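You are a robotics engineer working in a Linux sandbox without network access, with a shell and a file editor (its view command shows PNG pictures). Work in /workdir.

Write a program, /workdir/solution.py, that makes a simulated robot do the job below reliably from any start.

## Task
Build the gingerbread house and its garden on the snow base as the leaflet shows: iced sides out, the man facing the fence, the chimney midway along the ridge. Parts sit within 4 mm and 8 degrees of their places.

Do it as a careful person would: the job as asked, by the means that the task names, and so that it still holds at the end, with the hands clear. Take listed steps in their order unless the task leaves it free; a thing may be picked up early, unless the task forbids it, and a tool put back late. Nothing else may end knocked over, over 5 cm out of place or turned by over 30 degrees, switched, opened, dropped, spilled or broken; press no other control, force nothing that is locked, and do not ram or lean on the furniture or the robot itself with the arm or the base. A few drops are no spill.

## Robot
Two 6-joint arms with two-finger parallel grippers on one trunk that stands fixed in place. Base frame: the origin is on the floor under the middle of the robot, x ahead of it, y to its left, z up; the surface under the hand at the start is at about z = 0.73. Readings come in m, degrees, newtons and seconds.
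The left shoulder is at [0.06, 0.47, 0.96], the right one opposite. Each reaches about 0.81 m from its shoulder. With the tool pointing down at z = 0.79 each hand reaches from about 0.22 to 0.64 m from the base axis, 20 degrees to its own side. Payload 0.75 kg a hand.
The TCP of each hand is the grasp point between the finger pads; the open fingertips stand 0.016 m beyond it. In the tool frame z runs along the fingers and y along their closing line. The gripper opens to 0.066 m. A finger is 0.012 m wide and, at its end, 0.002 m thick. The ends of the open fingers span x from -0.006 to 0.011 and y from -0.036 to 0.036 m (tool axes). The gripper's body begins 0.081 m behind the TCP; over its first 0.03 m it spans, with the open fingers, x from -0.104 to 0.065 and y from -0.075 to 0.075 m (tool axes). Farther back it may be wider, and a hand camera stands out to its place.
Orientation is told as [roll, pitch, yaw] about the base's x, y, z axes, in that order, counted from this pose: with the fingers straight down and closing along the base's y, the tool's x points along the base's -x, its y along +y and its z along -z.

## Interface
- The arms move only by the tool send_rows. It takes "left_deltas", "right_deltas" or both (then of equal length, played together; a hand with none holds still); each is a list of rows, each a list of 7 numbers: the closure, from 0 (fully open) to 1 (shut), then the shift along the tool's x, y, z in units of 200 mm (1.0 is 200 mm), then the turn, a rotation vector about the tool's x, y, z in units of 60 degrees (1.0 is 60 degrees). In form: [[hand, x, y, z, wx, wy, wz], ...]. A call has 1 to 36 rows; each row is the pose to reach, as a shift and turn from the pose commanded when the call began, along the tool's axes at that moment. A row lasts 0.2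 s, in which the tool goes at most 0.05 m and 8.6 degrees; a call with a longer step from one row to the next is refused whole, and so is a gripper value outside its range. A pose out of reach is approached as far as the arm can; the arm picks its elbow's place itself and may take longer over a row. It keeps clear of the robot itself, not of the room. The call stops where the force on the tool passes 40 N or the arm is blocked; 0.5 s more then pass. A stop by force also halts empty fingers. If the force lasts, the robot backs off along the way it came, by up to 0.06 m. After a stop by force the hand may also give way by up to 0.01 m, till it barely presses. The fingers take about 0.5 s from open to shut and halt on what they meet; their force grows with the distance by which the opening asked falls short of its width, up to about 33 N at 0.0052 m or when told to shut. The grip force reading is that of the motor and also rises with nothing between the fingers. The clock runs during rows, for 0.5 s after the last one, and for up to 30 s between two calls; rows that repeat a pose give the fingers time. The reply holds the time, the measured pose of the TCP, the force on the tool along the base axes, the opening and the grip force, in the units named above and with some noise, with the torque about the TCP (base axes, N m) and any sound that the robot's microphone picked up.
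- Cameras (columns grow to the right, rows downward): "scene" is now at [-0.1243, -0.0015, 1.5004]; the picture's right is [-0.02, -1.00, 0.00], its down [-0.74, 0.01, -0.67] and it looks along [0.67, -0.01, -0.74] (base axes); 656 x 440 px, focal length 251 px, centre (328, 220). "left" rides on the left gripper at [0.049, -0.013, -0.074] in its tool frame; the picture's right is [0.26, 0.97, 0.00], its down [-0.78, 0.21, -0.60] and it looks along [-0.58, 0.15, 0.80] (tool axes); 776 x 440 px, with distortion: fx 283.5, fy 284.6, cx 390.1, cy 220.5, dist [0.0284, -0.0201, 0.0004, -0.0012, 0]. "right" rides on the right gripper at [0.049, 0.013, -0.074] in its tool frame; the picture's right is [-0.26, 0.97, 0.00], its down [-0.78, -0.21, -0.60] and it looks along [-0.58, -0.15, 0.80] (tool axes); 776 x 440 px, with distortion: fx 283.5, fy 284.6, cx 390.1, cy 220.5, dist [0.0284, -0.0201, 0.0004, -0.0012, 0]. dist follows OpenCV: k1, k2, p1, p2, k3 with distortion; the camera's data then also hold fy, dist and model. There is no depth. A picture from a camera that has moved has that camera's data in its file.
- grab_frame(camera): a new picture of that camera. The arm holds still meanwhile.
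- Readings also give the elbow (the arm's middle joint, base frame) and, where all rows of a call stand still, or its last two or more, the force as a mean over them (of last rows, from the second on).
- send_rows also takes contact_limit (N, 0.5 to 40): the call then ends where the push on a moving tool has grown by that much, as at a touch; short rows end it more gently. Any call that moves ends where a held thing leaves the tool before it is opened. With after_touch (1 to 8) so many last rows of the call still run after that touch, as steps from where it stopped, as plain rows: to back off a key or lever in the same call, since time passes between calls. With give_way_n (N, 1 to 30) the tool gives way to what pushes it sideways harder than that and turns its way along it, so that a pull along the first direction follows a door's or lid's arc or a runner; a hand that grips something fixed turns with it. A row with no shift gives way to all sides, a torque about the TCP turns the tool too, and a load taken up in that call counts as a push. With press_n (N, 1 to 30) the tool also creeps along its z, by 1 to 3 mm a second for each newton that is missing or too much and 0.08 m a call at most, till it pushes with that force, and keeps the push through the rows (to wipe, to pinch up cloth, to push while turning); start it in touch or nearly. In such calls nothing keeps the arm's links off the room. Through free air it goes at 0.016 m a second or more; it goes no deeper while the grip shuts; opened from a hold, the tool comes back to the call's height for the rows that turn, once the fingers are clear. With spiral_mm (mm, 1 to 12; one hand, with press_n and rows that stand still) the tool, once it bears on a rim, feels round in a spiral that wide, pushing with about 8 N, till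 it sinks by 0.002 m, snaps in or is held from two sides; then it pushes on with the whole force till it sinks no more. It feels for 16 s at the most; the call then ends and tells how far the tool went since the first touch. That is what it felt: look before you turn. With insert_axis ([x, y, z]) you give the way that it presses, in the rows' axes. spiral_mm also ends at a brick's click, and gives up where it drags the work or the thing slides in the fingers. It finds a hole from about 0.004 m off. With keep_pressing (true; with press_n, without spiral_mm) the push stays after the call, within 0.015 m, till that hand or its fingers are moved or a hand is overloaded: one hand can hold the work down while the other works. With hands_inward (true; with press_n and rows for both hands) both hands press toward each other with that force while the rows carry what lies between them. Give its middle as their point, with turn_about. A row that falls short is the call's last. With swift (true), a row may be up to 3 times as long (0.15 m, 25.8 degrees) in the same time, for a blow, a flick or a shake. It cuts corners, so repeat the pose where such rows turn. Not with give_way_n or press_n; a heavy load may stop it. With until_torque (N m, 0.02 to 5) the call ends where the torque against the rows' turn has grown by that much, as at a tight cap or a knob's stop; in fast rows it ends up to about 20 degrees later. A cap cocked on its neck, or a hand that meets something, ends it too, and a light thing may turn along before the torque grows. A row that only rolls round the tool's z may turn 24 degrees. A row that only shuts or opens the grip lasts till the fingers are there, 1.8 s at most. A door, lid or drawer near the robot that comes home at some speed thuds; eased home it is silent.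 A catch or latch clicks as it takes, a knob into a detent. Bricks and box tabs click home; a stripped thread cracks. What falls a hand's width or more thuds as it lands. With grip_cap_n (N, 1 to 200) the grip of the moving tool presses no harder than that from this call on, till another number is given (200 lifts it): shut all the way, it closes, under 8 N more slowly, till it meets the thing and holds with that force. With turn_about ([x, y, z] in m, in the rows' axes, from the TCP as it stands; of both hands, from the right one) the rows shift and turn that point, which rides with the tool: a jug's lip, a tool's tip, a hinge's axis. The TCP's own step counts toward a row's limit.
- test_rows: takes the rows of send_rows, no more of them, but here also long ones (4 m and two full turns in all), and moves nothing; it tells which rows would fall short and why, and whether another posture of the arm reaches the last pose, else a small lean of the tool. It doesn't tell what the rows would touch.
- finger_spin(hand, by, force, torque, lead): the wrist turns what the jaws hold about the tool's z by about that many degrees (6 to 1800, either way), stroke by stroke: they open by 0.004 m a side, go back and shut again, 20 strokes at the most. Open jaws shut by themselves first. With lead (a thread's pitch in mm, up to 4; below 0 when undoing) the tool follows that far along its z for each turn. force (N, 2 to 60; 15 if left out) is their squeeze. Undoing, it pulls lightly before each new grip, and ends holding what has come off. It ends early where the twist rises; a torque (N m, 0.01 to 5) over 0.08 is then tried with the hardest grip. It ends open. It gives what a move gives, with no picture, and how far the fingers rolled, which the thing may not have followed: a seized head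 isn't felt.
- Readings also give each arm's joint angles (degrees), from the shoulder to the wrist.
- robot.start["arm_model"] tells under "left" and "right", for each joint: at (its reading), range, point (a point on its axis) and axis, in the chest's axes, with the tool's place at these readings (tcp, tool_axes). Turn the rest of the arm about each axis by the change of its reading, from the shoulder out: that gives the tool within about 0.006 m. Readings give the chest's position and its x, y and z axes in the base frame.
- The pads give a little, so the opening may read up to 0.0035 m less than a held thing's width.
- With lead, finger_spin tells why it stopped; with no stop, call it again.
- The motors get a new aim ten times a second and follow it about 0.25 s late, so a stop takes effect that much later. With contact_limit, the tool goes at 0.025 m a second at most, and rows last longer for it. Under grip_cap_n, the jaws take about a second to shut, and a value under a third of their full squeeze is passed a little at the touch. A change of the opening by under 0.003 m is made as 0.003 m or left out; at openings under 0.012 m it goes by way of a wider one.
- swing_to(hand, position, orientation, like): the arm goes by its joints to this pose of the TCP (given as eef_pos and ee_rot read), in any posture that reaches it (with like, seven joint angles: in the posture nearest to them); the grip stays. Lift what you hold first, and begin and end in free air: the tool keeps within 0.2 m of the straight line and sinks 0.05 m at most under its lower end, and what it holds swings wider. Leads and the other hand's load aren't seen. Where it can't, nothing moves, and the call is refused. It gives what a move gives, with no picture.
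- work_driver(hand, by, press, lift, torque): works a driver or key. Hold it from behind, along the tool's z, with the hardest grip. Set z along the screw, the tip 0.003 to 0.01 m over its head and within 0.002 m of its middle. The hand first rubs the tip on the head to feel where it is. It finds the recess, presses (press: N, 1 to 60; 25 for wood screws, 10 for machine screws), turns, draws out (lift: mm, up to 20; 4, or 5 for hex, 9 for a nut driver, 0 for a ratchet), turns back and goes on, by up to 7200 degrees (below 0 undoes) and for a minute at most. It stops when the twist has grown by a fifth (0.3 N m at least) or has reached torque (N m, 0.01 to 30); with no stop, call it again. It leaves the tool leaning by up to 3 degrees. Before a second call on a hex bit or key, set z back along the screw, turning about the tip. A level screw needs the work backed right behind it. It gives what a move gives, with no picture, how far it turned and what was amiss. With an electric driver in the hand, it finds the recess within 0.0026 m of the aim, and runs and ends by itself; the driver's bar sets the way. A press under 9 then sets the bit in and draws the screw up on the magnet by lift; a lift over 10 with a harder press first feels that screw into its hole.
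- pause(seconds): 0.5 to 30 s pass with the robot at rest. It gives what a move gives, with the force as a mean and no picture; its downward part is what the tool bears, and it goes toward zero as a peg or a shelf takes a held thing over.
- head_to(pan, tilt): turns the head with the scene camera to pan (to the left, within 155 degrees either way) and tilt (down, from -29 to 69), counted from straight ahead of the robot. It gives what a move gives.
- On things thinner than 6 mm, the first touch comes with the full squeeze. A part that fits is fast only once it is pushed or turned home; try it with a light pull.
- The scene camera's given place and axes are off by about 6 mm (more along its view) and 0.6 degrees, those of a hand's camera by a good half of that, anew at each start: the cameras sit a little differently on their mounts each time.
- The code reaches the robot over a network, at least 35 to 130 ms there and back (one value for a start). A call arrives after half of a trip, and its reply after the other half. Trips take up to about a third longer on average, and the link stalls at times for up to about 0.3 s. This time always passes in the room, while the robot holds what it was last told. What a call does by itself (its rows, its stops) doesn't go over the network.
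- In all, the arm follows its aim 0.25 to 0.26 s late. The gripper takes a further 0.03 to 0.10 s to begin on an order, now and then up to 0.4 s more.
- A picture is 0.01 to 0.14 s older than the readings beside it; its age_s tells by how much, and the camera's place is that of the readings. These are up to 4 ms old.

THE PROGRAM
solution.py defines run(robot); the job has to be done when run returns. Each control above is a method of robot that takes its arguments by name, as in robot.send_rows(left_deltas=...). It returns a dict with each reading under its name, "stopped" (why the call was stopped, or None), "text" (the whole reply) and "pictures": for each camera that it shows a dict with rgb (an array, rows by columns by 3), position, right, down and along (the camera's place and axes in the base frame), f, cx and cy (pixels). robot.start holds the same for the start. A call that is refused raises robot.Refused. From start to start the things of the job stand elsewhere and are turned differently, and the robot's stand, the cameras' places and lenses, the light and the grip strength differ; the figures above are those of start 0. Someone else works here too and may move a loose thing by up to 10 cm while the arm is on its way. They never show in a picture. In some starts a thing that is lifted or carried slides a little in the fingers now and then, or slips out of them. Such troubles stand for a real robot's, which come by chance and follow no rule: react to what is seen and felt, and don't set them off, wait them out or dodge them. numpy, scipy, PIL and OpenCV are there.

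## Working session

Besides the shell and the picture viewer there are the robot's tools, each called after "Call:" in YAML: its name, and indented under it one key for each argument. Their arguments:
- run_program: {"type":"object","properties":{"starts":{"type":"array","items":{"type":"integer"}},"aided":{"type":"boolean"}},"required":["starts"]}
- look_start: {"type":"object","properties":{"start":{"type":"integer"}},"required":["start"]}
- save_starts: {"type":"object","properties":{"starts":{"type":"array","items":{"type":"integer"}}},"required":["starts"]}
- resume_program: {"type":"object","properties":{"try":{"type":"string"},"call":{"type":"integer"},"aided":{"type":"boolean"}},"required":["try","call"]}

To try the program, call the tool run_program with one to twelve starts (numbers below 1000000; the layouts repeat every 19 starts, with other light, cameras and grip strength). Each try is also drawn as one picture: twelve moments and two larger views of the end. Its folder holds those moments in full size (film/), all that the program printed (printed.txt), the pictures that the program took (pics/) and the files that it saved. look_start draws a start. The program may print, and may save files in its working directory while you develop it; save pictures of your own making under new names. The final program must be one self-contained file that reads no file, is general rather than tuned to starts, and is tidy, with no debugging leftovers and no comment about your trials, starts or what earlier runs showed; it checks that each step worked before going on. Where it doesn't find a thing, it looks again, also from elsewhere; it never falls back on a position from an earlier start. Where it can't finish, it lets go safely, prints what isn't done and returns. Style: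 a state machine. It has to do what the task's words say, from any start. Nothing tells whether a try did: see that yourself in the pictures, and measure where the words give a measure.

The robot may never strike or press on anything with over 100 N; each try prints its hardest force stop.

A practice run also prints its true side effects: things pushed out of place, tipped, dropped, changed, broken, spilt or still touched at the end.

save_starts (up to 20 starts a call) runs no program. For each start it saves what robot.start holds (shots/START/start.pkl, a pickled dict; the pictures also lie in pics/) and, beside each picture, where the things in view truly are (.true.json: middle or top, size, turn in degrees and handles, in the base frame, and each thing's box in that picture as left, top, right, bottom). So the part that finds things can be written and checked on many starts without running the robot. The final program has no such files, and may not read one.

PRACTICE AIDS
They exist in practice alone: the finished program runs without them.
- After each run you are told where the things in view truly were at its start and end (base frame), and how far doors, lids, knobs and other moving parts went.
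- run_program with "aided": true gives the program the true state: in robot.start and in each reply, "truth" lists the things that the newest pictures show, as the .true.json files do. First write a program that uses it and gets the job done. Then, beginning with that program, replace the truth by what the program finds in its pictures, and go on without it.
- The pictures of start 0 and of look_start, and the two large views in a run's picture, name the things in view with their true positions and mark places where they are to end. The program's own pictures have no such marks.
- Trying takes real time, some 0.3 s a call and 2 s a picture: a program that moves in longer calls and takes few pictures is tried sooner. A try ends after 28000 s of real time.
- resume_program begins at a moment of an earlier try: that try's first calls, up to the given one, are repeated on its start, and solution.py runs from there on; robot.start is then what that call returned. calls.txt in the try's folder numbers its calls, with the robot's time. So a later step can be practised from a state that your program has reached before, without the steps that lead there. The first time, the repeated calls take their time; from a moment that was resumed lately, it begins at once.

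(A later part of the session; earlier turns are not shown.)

```bash
cd /workdir; ls; wc -l src/*; cat src/h_builder.py
```

```text
build.sh
crop.py
dev.py
dump.py
exp
mont.py
old
pics
res.py
runs
shots
show.py
solution.py
src
start0
sub.py
tmp
tr.py
   157 src/a_geometry.py
   318 src/b_shapes.py
   311 src/c_vision.py
    91 src/d_belief.py
   237 src/e_world.py
   185 src/f_motion.py
   567 src/g_planning.py
   513 src/h_builder.py
   176 src/z_dev.py
  2555 total
# ---------------------------------------------------------------- the state machine

PARKED = {name: shift(250, side * 520, 1050) @ pose(FINGERS_DOWN) for name, side in zip(HANDS, (1, -1))}
HEAD_POSES = ((0, 48), (12, 42), (-12, 54))
GRIP_FORCE = {"wall": 20, "front gable": 20, "back gable": 20, "roof": 20, "lollipop": 12}
LIGHT_GRIP_FORCE = 15
PAD_STIFFNESS = 5.0  # N/mm; fingers that are told to shut fully meet a thin part with their whole force
TRIES = 7


def shake(count, degrees):
    """A small circling of the wrist over some rows, which dies away at the end."""
    phase = np.arange(count) * 2 * np.pi / 4.5
    size = np.radians(degrees) * np.clip((count - 1 - np.arange(count)) / 2, 0, 1)
    return np.outer(size * np.cos(phase), np.eye(6)[3]) + np.outer(size * np.sin(phase), np.eye(6)[4])


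def differ(a, b, distance, angle):
    return (np.array(gap(a, b)) > (distance, angle)).any()


class Builder:
    """Each state is a method that does one step, checks it and returns the next state."""

    def __init__(self, robot):
        self.world, self.spots, self.attempts = World(), leaflet(), Counter()
        self.rig = Rig(robot, self.world)
        self.spot = self.part = self.hand = self.grasp = self.hold = self.variant = self.search = None
        self.passes = self.jams = 0

    def run(self, state):
        while state:
            try:
                state = state()
            except Blocked as trouble:
                print("blocked:", trouble)
                state = self.back_off
            except Dropped:
                state = self.note_drop
        for spot in self.spots:
            if not spot.done:
                print("not done:", spot.name)

    # ---- helpers

    def may(self, attempt, times):
        """Counts an attempt, and tells whether it is within its allowance."""
        self.attempts[attempt] += 1
        return self.attempts[attempt] <= times

    def travel(self, hand, goal, opening=None):
        """Takes a hand to a pose by a clear way; its fingers narrow at the start or widen at the end."""
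        other = self.world.other(hand)
        try:
            path = route(self.rig, hand, goal)
        except Blocked:
            if other.held or goal is PARKED[hand.name]:
                raise
            self.park(other)
            path = route(self.rig, hand, goal)
        widen = opening is not None and opening > hand.opening + 2
        if opening is not None and not widen:
            self.rig.set_opening(hand, opening)
        if differ(hand.tool.world(), goal, 1, 1):
            self.rig.play({hand: paced(hand.name, path, 22.0 if hand.held else 35.0)})
        if widen:
            self.rig.grip(hand, opening)

    def park(self, *hands):
        for hand in sorted(hands, key=lambda hand: -hand.tool.world()[2, 3]):
            if gap(hand.tool.world(), PARKED[hand.name])[0] > 60:
                self.travel(hand, PARKED[hand.name])

    def withdraw(self, hand, way):
        tool = shift(*way) @ hand.tool.world()
        self.rig.glide(hand, leaned(hand, tool, tool[:3, 3], elbow=26.0)[0], pace=6.0)

    def let_go(self, hand, opening):
        """Opens the fingers and draws them off the part."""
        hand.held = None
        self.rig.grip(hand, opening)
        self.withdraw(hand, -hand.tool.world()[:3, 2] * (hand.grasp.depth(self.part) + 15))

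    def study(self, hands, *things):
        """Takes pictures with the hands' cameras; returns the evidence for each of the things."""
        for hand in hands:
            self.rig.look(hand)
            if not hand.held and hand.opening > 60 and hand.calibrations < 3:
                hand.calibrations += self.world.calibrate(hand)
        return [self.world.observe(hands, thing, self.world.slacks(thing)) for thing in things]

    def study_seat(self):
        """Looks with both hands' cameras; returns the evidence for the base and for the part."""
        landmarks = [spot.part for spot in self.spots if spot.done and spot in (*self.spot.mates, *self.spot.close)]
        evidence = self.study(list(self.world.hands.values()), self.world.base, *landmarks, self.part)
        return evidence[0], evidence[-1]

    def peer(self, points, weights, earlier):
        """Looks at weighted points from a side that earlier cameras didn't; returns the hand that looked."""
        world = self.world
        for hand, tool in plan_look(world, points, weights, [camera[:3, 3] for camera in earlier])[:5]:
            with suppress(NoWay):
                self.travel(hand, tool, FULL_OPENING)
                self.study([hand], world.base, *world.racks.values(), world.mat)
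                return hand
        raise NoWay("no view of the place")

    def obstacles(self, part):
        return Obstacles(scenery(self.world, [part] + [spot.part for spot in self.spot.close if spot.done]))

    def grip_tool(self, back=0.0):
        """The tool's pose for gripping the part, or so far back from it."""
        tool = taking(self.hand, self.part, self.grasp)[0] @ shift(z=-back)
        return leaned(self.hand, tool, tool[:3, 3], elbow=28.0)[0]

    def seat(self, back=0.0):
        """The part's pose so far back from where it is to be let go."""
        place = self.world.base.world() @ shift(*self.spot.drift()) @ self.variant
        return place @ shift(*-self.spot.way * back) @ self.spot.let_go

    def seat_tool(self, back):
        tool = self.seat(back) @ inverse(self.part.local)
        return leaned(self.hand, tool, carry(self.seat(back), self.spot.lead), elbow=24.0)[0]

    def short_of_seat(self):
        """How far the held part's lead is from its seat: along its way in, and across it."""
        miss = carry(inverse(self.seat()) @ self.part.world(), self.spot.lead) - self.spot.lead
        return -miss @ self.spot.way, np.linalg.norm(np.cross(miss, self.spot.way))

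    def line_up(self, point):
        """Brings a point of the held part onto its way into the seat."""
        seat = self.seat()
        across = np.linalg.svd((seat[:3, :3] @ self.spot.way)[None])[2][1:]
        self.rig.nudge(self.hand, carry(self.part.local, point), carry(seat, point), across)

    def hold_changed(self):
        return differ(inverse(self.hold) @ shift(*TIP), inverse(self.part.local) @ shift(*TIP), 4, 8)

    def way_out(self):
        """The direction in which the part comes free."""
        seated = max(self.spot.error(self.part, self.world.base)) < 20
        return -self.part.world()[:3, :3] @ self.spot.way if seated else Z

    def onward(self):
        return self.steer if self.world.holder() else self.choose

    # ---- states: getting ready

    def survey(self):
        """Finds the mat, the racks and the base in the head's picture, from another angle if need be."""
        world = self.world
        if not self.may("survey", 8):
            return self.finish
        self.park(*world.hands.values())
        head = self.rig.look_around(*HEAD_POSES[(self.attempts["survey"] - 1) % len(HEAD_POSES)])
        world.observe([head], world.mat)
        for thing in (*world.racks.values(), world.base):
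            if not thing.located or world.observe([head], thing, world.slacks(thing)[:2]) < -2:
                guesses = [shift(x, y) @ thing.local for x, y in disc(0, 0, 75, 8)]
                guesses += [thing.local @ turn(Z, yaw) for yaw in range(0, 360, 20) if thing is world.base or not yaw]
                thing.located = world.hunt([head], thing, guesses, lying(45, 7)) > 5 or thing is not world.base
        if not world.base.located:
            return self.survey
        return self.steer if world.holder() else self.take_bearings

    def take_bearings(self):
        """Learns each arm's errors by looking at its rack and at the base."""
        world = self.world
        for hand, rack in zip(world.hands.values(), world.racks.values()):
            for thing, height, swivel in ((rack, 200, 0), (world.base, 150, 35), (world.base, 110, -35)):
                point = thing.world()[:3, 3] - 45 * unit((thing.centre() - SHOULDER[hand.name]) * (1, 1, 0))
                built = thing is world.base and any(spot.done for spot in self.spots)
                self.travel(hand, above(hand, point, height + 90 * built, swivel), FULL_OPENING)
                evidence, = self.study([hand], thing)
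            if evidence <= 0:
                world.base.located = False
                return self.survey
            self.park(hand)
        return self.choose

    def choose(self):
        """Takes up the leaflet's next step, with the part and the grasp that suit it best."""
        world = self.world
        spot = self.spot = next((spot for spot in self.spots if not spot.done and spot.tries < TRIES
                                 and all(mate.done for mate in spot.mates)), None)
        if spot is None:
            return self.review if self.may("review", 2) else self.finish
        used = [other.part for other in self.spots if other.done]
        parts = [part for part in world.parts if part.name == spot.kind and part not in used]
        self.part = next((part for part in parts if not part.located and part.searches < 2), None)
        if self.part:
            return self.begin_search
        parts = [part for part in parts if part.located]
        if parts and differ(world.base.world(), stage(world, spot.hand), 22, 8) and self.may(("slide", spot.hand), 6):
            return self.slide_base
        spot.tries += 1
        self.passes = 0
        plans = [(*plan_pick(world, part, spot, self.obstacles(part)), part) for part in parts]
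        _, found, part = min(plans, key=lambda plan: plan[0] - 50 * (plan[2] is spot.part), default=(0, None, None))
        if found is None:
            return self.choose
        spot.part, self.part, (self.hand, self.grasp) = part, part, found
        return self.approach

    def slide_base(self):
        """Turns and shifts the base toward where the hand that builds next can reach all places."""
        world, rig = self.world, self.rig
        path, pins = plan_slide(world, stage(world, self.spot.hand), self.spots)
        self.park(*world.hands.values())
        for pin in pins:
            for height in (45, 16):
                self.travel(pin.hand, shift(z=height) @ pin.tool(world.base.world()), 0.0)
                if self.study([pin.hand], world.base)[0] <= 0:
                    return self.survey
            over = shift(z=10) @ pin.tool(world.base.world())
            rig.settle(pin.hand, over, TIP, (2, 1, 3))
            rig.glide(pin.hand, shift(z=-13) @ over, pace=4.0, free=False)
        path = [world.base.world() @ inverse(path[0]) @ base for base in path]
        goal = path[-1]
        for _ in range(2):
            rig.play({pin.hand: [pin.hand.solve(shift(z=-2.5) @ pin.tool(base)) for base in path] for pin in pins}, False)
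            world.base.settle(world.mat, inverse(world.mat.world()) @ goal, lying(8, 4))
            if self.study([pin.hand for pin in pins], world.base)[0] <= 0 or not differ(world.base.world(), goal, 8, 3):
                break
            onward = goal @ inverse(world.base.world()) @ path[-1]
            path = [blend(path[-1], onward, share) for share in (0.3, 0.6, 0.9)]
        rig.play({pin.hand: paced(pin.hand.name, rig.line(pin.hand, shift(z=35) @ pin.hand.tool.world()), 8.0)
                  for pin in pins})
        evidence, = self.study([pin.hand for pin in pins], world.base)
        self.park(*world.hands.values())
        return self.choose if evidence > 0 else self.survey

    # ---- states: finding a part

    def begin_search(self):
        """Takes hints from the head's picture of where a missing part may be."""
        world, part = self.world, self.part
        part.searches += 1
        self.park(*world.hands.values())
        head = self.rig.look_around()
        for thing in (world.mat, world.base):
            world.observe([head], thing)
        self.search = Search(world, part, world.clues(head))
        return self.scan

    def scan(self):
        """Looks over the likeliest part of the table for a patch of the missing part's colour."""
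        search = self.search
        if len(search.cameras) >= 5:
            return self.choose
        hand = self.peer(search.points, search.weights, search.cameras)
        return self.examine if search.take_in(self.world.clues(hand)) else self.scan

    def examine(self):
        """Looks at a patch from two more sides, and works out how the part lies there."""
        world, part, spot = self.world, self.part, self.spot
        clues, near = [self.search.clues], self.search.patches[-1]
        points = near + lifted(disc(0, 0, part.radius * 0.4, 8), 4)
        for _ in range(2):
            clues.append(world.clues(self.peer(points, np.ones(len(points)), [clue.camera for clue in clues])))
        part.located = world.identify(part, clues, near) > 8
        if not part.located:
            return self.scan
        if max(spot.error(part, world.base)) > 12:
            return self.choose
        part.settle(world.base, inverse(world.base.world()) @ part.world(), spread(2, 3), shift(*part.middle))
        spot.part = part
        return self.inspect

    # ---- states: taking a part

    def approach(self):
        """Looks at the part from some way off and from just over it."""
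        world, hand, part = self.world, self.hand, self.part
        giver, before = world.holder(), part.local
        for back, least in ((45, -3), (8, 0)):
            self.travel(hand, self.grip_tool(self.grasp.depth(part) + back), self.grasp.opening)
            things = [part] if giver else [part.parent, part]
            evidence = self.study([hand, giver] if giver else [hand], *things)
            if evidence[-1] <= least and not giver:
                if evidence[0] < -5 and self.may(("survey for", part), 1):
                    return self.survey
                part.located, part.searches = False, 0
                return self.choose
            if differ(before @ shift(*part.middle), part.local @ shift(*part.middle), 9, 15):
                return self.onward()
        return self.grip

    def grip(self):
        """Closes on the part, gets it clear and sees how it sits between the fingers."""
        hand, part, grasp, rig = self.hand, self.part, self.grasp, self.rig
        giver, tool, way_out = self.world.holder(), self.grip_tool(), self.way_out()
        rig.glide(hand, tool @ shift(z=-6), pace=8.0)
        if grasp.sink:
            rig.settle(hand, tool @ shift(z=-6), TIP, (2, 1, 3))
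            rig.glide(hand, shift(z=-grasp.sink) @ tool, pace=3.0, free=False)
        else:
            rig.glide(hand, tool, pace=4.0)
            rig.settle(hand, tool, TIP, (1.5, 1.2, 1.5), 2)
        hand.held, hand.grasp = giver and part, grasp
        force = GRIP_FORCE.get(part.name, LIGHT_GRIP_FORCE)
        with suppress(Blocked):
            rig.grip(hand, min(grasp.width, 6) - force / PAD_STIFFNESS, grip_cap_n=force)
        if not (hand.grips() and -7 < hand.opening - grasp.width < 5):
            self.let_go(hand, grasp.opening)
            return self.onward()
        planned = grasp.tool @ shift(*TIP)
        slip = to_twist(inverse(planned) @ inverse(part.world()) @ hand.tool.world() @ shift(*TIP))
        held = planned @ from_twist(slip * ((1, 0, 1, 1, 1, 1) if part.name == "lollipop" else (1, 0, 1, 0, 1, 0)))
        doubt = spread((1.2, 0.3, 1.2), (2, 2, 1) if grasp.final else 5)
        part.settle(hand.tool, shift(*TIP) @ inverse(held), doubt, held)
        hand.held = part
        if giver:
            self.let_go(giver, giver.grasp.opening)
        else:
            self.withdraw(hand, way_out * (40 if part.name == "lollipop" else max(32, self.spot.depth + 8)))
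        self.study([hand, giver] if giver else [hand], part)
        return self.steer

    def steer(self):
        """Decides whether the part can go to its place as it is held."""
        hand = self.hand = self.world.holder()
        self.hold, self.jams = self.part.local, 0
        if not self.may(("steer", self.spot, self.spot.tries), 10):
            return self.set_down
        if hand.grasp.final:
            hold = Grasp(inverse(self.hold), hand.grasp.width, 0.0)
            self.variant = placing(self.world, hand, self.spot, hold, self.obstacles(self.part))[1]
            if self.variant is not None:
                return self.bring
        return self.hand_over if self.passes < 6 else self.set_down

    def hand_over(self):
        """Holds the part out to the other hand, for a better grasp."""
        giver, taker = self.hand, self.world.other(self.hand)
        self.passes += 1
        found = plan_handover(self.world, giver, self.spot, self.obstacles(self.part))
        if found is None:
            return self.set_down
        self.park(taker)
        self.travel(giver, found[1] @ inverse(self.part.local))
        self.hand, self.grasp = taker, found[0]
        return self.approach

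    # ---- states: putting a part in its place

    def bring(self):
        """Makes sure that the base is still there, and carries the part to over its place."""
        if self.world.match(self.rig.look_around(), self.world.base, lying(3, 1)).evidence < -5:
            return self.survey
        self.travel(self.hand, self.seat_tool(self.spot.hover))
        return self.post

    def post(self):
        """Sends the idle hand to where it can watch the part go in, and checks how the part is held."""
        world, hand, part, spot = self.world, self.hand, self.part, self.spot
        tools = [self.seat_tool(back) for back in (spot.depth + 6, 0, spot.hover + 40)]
        tools.append(tools[1] @ shift(z=-hand.grasp.depth(part) - 20))
        for vantage in plan_watch(world, hand, part, self.seat(spot.depth + 6), tools)[:6]:
            with suppress(NoWay):
                self.travel(world.other(hand), vantage, FULL_OPENING)
                break
        base_seen, part_seen = self.study_seat()
        if base_seen <= 0:
            return self.survey
        if part_seen <= 0 or part.strayed:
            part_seen, part.strayed = world.rethink_hold(hand), False
        return self.align if part_seen > 0 and not self.hold_changed() else self.steer

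    def align(self):
        """Lines the part up by eye, just short of where it engages."""
        hand, spot, rig = self.hand, self.spot, self.rig
        if spot.hover > spot.depth + 25 and not self.jams:
            rig.glide(hand, self.seat_tool(spot.hover - 5), pace=5.0)
        rig.glide(hand, self.seat_tool(spot.depth + 6), pace=5.0)
        if self.study_seat()[1] <= 0 or self.hold_changed():
            self.withdraw(hand, self.way_out() * 12)
            return self.steer
        for back in (3, 2.5, 2):
            rig.glide(hand, self.seat_tool(spot.depth + back), pace=3.0)
            if self.short_of_seat()[1] < 2:
                break
        self.line_up(spot.lead)
        return self.insert

    def insert(self):
        """Eases the part home in short pushes with a slight shake, and sees whether it is home."""
        hand, spot, rig = self.hand, self.spot, self.rig
        stalls, left = 0, self.short_of_seat()[0]
        while left > 0.7 and stalls < 2:
            entering = left > spot.depth - 4 or stalls
            path = paced(hand.name, rig.line(hand, self.seat_tool(max(left - 8, -1.5))), 1.0 if entering else 2.5)
            path += path[-1:] * 6 * stalls
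            rig.play({hand: path}, False, shake(len(path), (0.3 + 0.15 * (self.jams + stalls)) * bool(entering)))
            before, left = left, self.short_of_seat()[0]
            stalls = stalls + 1 if left > before - 3 else 0
        self.world.belief.loosen(self.world.base, lying(0.7, 0.3))
        self.study_seat()
        self.jams += 1
        left = self.short_of_seat()[0]
        engaged = left < spot.depth - 4
        if left < 2.5 or engaged and self.jams > 4:
            return self.true_up if spot.kind == "lollipop" else self.release
        if self.jams > 4:
            self.withdraw(hand, self.way_out() * 15)
            return self.steer
        return self.insert if engaged and self.jams % 2 else self.align

    def true_up(self):
        """Brings a lollipop's ball right over its hole, so that it stays upright in there."""
        for _ in range(3):
            self.line_up(np.zeros(3))
            self.study_seat()
            if np.linalg.norm((inverse(self.seat()) @ self.part.world())[:2, 3]) < 0.6:
                break
        return self.release

    def release(self):
        """Opens the fingers as far as there is room, and draws them off the part."""
        hand, part, width = self.hand, self.part, self.hand.grasp.width
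        obstacles = Obstacles(scenery(self.world, [part]))
        opening = next((width + more for more in (14, 11)
                        if obstacles.clearance(gripper(hand.tool.world(), width + more)) > 2), width + 7)
        doubt = spread(1.2, 6 if part.name == "lollipop" else 2.5)
        part.settle(self.world.base, shift(*self.spot.drift()) @ self.variant, doubt, shift(*self.spot.lead))
        self.let_go(hand, opening)
        return self.inspect

    def inspect(self):
        """Checks that the part sits as the leaflet shows."""
        part, spot = self.part, self.spot
        part.located, part.searches = self.study_seat()[1] > 0, 0
        distance, angle = spot.error(part, self.world.base)
        spot.done = part.located and distance < 3.2 and angle < (3 if spot.kind == "roof" else 6)
        if not spot.done and part.located and spot.kind == "roof" and distance < 12 and self.may((spot, spot.tries), 2):
            return self.press
        return self.choose

    def press(self):
        """Presses a roof panel that stands proud down onto its pegs."""
        hand, rig = self.world.hands[self.spot.hand], self.rig
        point = carry(self.part.world(), (0, 58, 3))
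        tool = above(hand, point, 0.0) @ shift(*-TIP)
        self.travel(hand, shift(z=30) @ tool, 0.0)
        self.study_seat()
        point, before = carry(self.part.world(), (0, 58, 3)), point
        rig.glide(hand, shift(*point - before + 4 * Z) @ tool, pace=6.0)
        goal = carry(self.world.base.world() @ self.spot.local, (0, 58, 3)) - 3 * Z
        path = paced(hand.name, rig.line(hand, shift(*goal - before) @ tool), 2.0)
        rig.play({hand: path + path[-1:] * 6}, False, shake(len(path) + 6, 0.4))
        self.withdraw(hand, 40 * Z)
        self.part.settle(self.world.base, self.spot.local, spread(1.5, 3), shift(*self.spot.lead))
        return self.inspect

    def review(self):
        """Looks the work over from three sides, and takes up again what has been disturbed."""
        world, cameras = self.world, []
        done = [spot for spot in self.spots if spot.done]
        evidence = np.zeros(len(done))
        for _ in range(3 * bool(done)):
            points = np.array([spot.part.centre() + 12 * Z for spot in done])
            hand = self.peer(points, 1 / (1 + evidence.clip(0) / 10), cameras)
            cameras.append(hand.camera.world())
            evidence += [world.observe([hand], spot.part, world.slacks(spot.part)) for spot in done]
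        for spot, seen in zip(done, evidence):
            distance, angle = spot.error(spot.part, world.base)
            if (seen < -8 or distance > 4 or angle > 8) and not any(spot in other.mates for other in done):
                spot.done, spot.part.located = False, seen > 0
        return self.finish if all(spot.done for spot in done) else self.choose

    # ---- states: mishaps and the end

    def note_drop(self):
        """Gives up a part that has left the fingers as missing, near where it fell."""
        self.world.lose(self.part)
        for hand in self.world.hands.values():
            hand.held = None
        self.withdraw(self.hand, 25 * Z)
        return self.choose

    def set_down(self):
        """Lowers the held part onto a free patch and lets go of it."""
        hand = self.world.holder()
        found = plan_set_down(self.world, hand)
        if found is None:
            raise NoWay("no free patch to set the part down on")
        self.travel(hand, shift(z=30) @ found[0])
        self.rig.glide(hand, found[0], pace=4.0, free=False)
        self.world.lose(self.part)
        self.let_go(hand, hand.grasp.opening)
        return self.choose

    def back_off(self):
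        """Draws both hands back from whatever stopped them."""
        if not self.may("mishap", 30):
            return self.finish if self.may("finish", 3) else None
        for hand in self.world.hands.values():
            with suppress(Blocked):
                self.withdraw(hand, 35 * (self.way_out() if hand.held else unit(Z - 2 * hand.tool.world()[:3, 2])))
        return self.onward()

    def finish(self):
        """Lets go of what is still held, and takes the hands clear."""
        if self.world.holder():
            self.set_down()
        self.park(*self.world.hands.values())


def run(robot):
    builder = Builder(robot)
    builder.run(builder.survey)
```

```bash
cd /workdir; cat src/f_motion.py
```

```text
# ---------------------------------------------------------------- driving the arms

class Dropped(Exception):
    """What a hand held has left it."""


class Blocked(Exception):
    """A move was stopped."""


class NoWay(Blocked):
    """No way was found for a move, so it wasn't begun."""


def read_joints(reply, hand):
    """Joint angles, sharpened by the finer reading of the tool's pose."""
    q = np.radians(np.delete(reply[hand + "_joint angles"], 2)) * JOINT_SIGNS[hand]
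    turned = Rotation.from_euler("xyz", reply[hand + "_ee_rot"], degrees=True).as_matrix()
    tool, model = pose(turned @ FINGERS_DOWN, np.array(reply[hand + "_eef_pos"]) * 1000), forward(hand, q)
    weights = np.repeat([1 / 0.1, 1 / np.radians(0.05)], 3)
    slopes = adjoint(inverse(model)) @ joint_twists(hand, q) * weights[:, None]
    system = np.r_[slopes, np.eye(6) / np.radians(0.04)]
    return q + np.linalg.lstsq(system, np.r_[to_twist(inverse(model) @ tool) * weights, np.zeros(6)])[0]


def lag(hand, q, way):
    """How far each joint's aim must lie from where it is to stop, given its way (-1, 0 or 1)."""
    tool, points, _ = chain(hand, q)
    levers = np.diff([points[1], points[2], points[3], tool[:3, 3]], axis=0) @ spin(Z * q[0])[:, 0]
    load = levers @ (1, 0.7, 0.15) / 1000
    ahead = np.array([0.12, 0.15 - 1.2 * load, -0.15, 0.15, 0.12, 0.1])
    back = np.array([-0.12, -0.35 - 4.0 * load, -0.75, -0.15, -0.24, -0.1])
    return np.radians((ahead + back) / 2 + way * (ahead - back) / 2)


def rows_between(hand, a, b, pace):
    """How many rows (a fraction) the way between two joint poses takes at a pace in mm a row."""
    distance, angle = gap(forward(hand, a), forward(hand, b))
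    return max(distance / pace, angle / 7.0, np.degrees(np.abs(b - a).max()) / 9.0)


def paced(hand, path, pace):
    """Resamples a path of joint poses into rows that start and end gently."""
    marks = np.cumsum([0] + [rows_between(hand, a, b, pace) + 1e-9 for a, b in zip(path, path[1:])])
    ramp = [0.35, 0.7] if marks[-1] > 2.5 else []
    steps = np.array(ramp + [1] * max(1, int(np.ceil(marks[-1] - 2 * sum(ramp)))) + ramp[::-1])
    at = np.cumsum(steps) / steps.sum() * marks[-1]
    return list(np.array([np.interp(at, marks, column) for column in np.array(path).T]).T)


class Rig:
    """Plays joint paths on the robot, making up for the joints' sag and friction."""

    def __init__(self, robot, world):
        self.robot, self.world = robot, world
        self.closure = dict.fromkeys(HANDS, 0.0)
        self.way = {name: np.zeros(6) for name in HANDS}
        self.note(robot.start)
        self.aim = {name: self.resting_aim(hand) for name, hand in world.hands.items()}
        for name, hand in world.hands.items():
            hand.view = View(robot.start["pictures"][name])

    def note(self, reply):
        for name, hand in self.world.hands.items():
            hand.place_at(read_joints(reply, name))
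            hand.opening, hand.squeeze = reply[name + "_opening"] * 1000, reply[name + "_gripper_force"]

    def resting_aim(self, hand):
        return hand.joints.read + lag(hand.name, hand.joints.read, self.way[hand.name])

    def aims_for(self, hand, path):
        aims, last, way = [], hand.joints.read.copy(), self.way[hand.name]
        for q in path:
            changed = ((q - last) * way > 0) | (np.abs(q - last) > np.radians(0.12))
            way[changed], last[changed] = np.sign(q - last)[changed], q[changed]
            aims.append(q + lag(hand.name, q, way))
        return aims

    def play(self, paths, free=True, shakes=None):
        """Moves hands through rows of joint poses; in free air it learns from where they stop."""
        if any(q is None for path in paths.values() for q in path):
            raise NoWay("out of reach")
        count = max(len(path) for path in paths.values())
        before = {hand: hand.joints.read for hand in paths}
        aims = {hand: np.array(self.aims_for(hand, path + path[-1:] * (count - len(path))))
                + (0 if shakes is None else shakes) for hand, path in paths.items()}
        self.send(aims)
        for hand in paths:
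            moved = np.abs(hand.joints.read - before[hand]) > np.radians(0.15)
            error = self.resting_aim(hand) - self.aim[hand.name]
            slack = np.abs(lag(hand.name, hand.joints.read, 1) - lag(hand.name, hand.joints.read, -1))
            stuck = np.where(error * self.way[hand.name] < 0, error, error - error.clip(-slack, slack))
            self.aim[hand.name] = self.aim[hand.name] + free * 0.7 * np.where(moved, error, stuck)

    def send(self, aims):
        rows, last = {hand: [] for hand in aims}, {hand: self.aim[hand.name] for hand in aims}
        for step in zip(*aims.values()):
            sizes = [gap(forward(hand.name, last[hand]), forward(hand.name, q)) for hand, q in zip(aims, step)]
            parts = int((np.array(sizes) / (48, 8.2)).max()) + 1
            for hand, q in zip(aims, step):
                rows[hand] += list(np.linspace(last[hand], q, parts + 1)[1:])
                last[hand] = q
        for first in range(0, len(rows[hand]), 36):
            self.call({hand: some[first:first + 36] for hand, some in rows.items()})

    def call(self, aims, **options):
        deltas = {}
        for hand, some in aims.items():
            origin = inverse(forward(hand.name, self.aim[hand.name]))
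            units = np.repeat([200, np.radians(60)], 3)
            deltas[hand.name + "_deltas"] = [
                [self.closure[hand.name], *(to_twist(origin @ forward(hand.name, q)) / units).tolist()] for q in some]
            self.aim[hand.name] = some[-1]
        try:
            reply = self.robot.send_rows(**deltas, **options)
        except self.robot.Refused as refusal:
            reply = dict(self.robot.pause(seconds=0.5), stopped=str(refusal))
        self.note(reply)
        trouble = reply["stopped"]
        for hand in aims:
            if reply["stopped"] or hand.name + " hand out of reach" in reply["text"]:
                short = gap(forward(hand.name, self.aim[hand.name]), forward(hand.name, self.resting_aim(hand)))
                trouble = trouble or (short[0] > 10 or short[1] > 4) and "the arm fell short"
                self.way[hand.name][:] = 0
                self.aim[hand.name] = self.resting_aim(hand)
        if self.world.holder() and not any(hand.held and hand.grips() for hand in self.world.hands.values()):
            raise Dropped()
        if trouble:
            raise Blocked(trouble)

    def set_opening(self, hand, opening):
        """The fingers go to this opening during the hand's next move."""
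        self.closure[hand.name] = float(np.clip(1 - opening / FULL_OPENING, 0, 1))

    def grip(self, hand, opening, **options):
        self.set_opening(hand, opening)
        self.call({hand: [self.aim[hand.name]]}, **options)

    def line(self, hand, goal, start=None):
        """Joint poses along a straight line of the tool."""
        origin = hand.tool.world() if start is None else start
        count = int(max(np.array(gap(origin, goal)) / (10, 4))) + 1
        path = [hand.solve(blend(origin, goal, k / count)) for k in range(count + 1)]
        path[0] = hand.joints.read if start is None else path[0]
        if any(q is None for q in path) or np.abs(np.diff(path, axis=0)).max() > 1.5:
            raise NoWay("out of reach")
        return path

    def glide(self, hand, goal, pace=12.0, free=True):
        self.play({hand: paced(hand.name, self.line(hand, goal), pace)}, free)

    def settle(self, hand, tool, point, tolerance, tries=3):
        """Corrects the tool's pose until a point on it is within a tolerance along its axes."""
        for _ in range(tries):
            miss = carry(inverse(tool) @ hand.tool.world(), point) - point
            if (np.abs(miss) < tolerance).all():
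                break
            self.glide(hand, tool, pace=4.0)

    def nudge(self, hand, point, goal, across):
        """Brings a point on the tool to a goal along two directions by the wrist, whose steps are the finest."""
        for _ in range(6):
            at, twists = carry(hand.tool.world(), point), hand.joints.twists() * (0, 0, 0, 1, 1, 0)
            slopes = across @ (twists[:3] + np.cross(twists[3:].T, at).T)
            step = slopes.T @ np.linalg.solve(slopes @ slopes.T + 60 ** 2 * np.eye(2), across @ (goal - at))
            if np.linalg.norm(slopes @ step) < 0.35:
                break
            before, moving = self.resting_aim(hand), np.abs(step) > np.radians(0.04)
            self.way[hand.name][moving] = np.sign(step[moving])
            self.call({hand: [self.aim[hand.name] + step.clip(-0.01, 0.01) + self.resting_aim(hand) - before]})

    def look(self, hand):
        hand.view = View(self.robot.grab_frame(camera=hand.name)["pictures"][hand.name])
        read = backward(hand.name, hand.view.stated @ inverse(camera_mount(hand.name)))
        if read is not None and np.abs(read - hand.joints.read).max() < np.radians(2):
            hand.place_at(read)

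    def look_around(self, *pan_and_tilt):
        if pan_and_tilt:
            self.note(self.robot.head_to(pan=pan_and_tilt[0], tilt=pan_and_tilt[1]))
        head = self.world.head
        head.view = View(self.robot.grab_frame(camera="scene")["pictures"]["scene"])
        head.camera.settle(None, head.view.stated, spread((6, 6, 10), 0.6))
        return head
```

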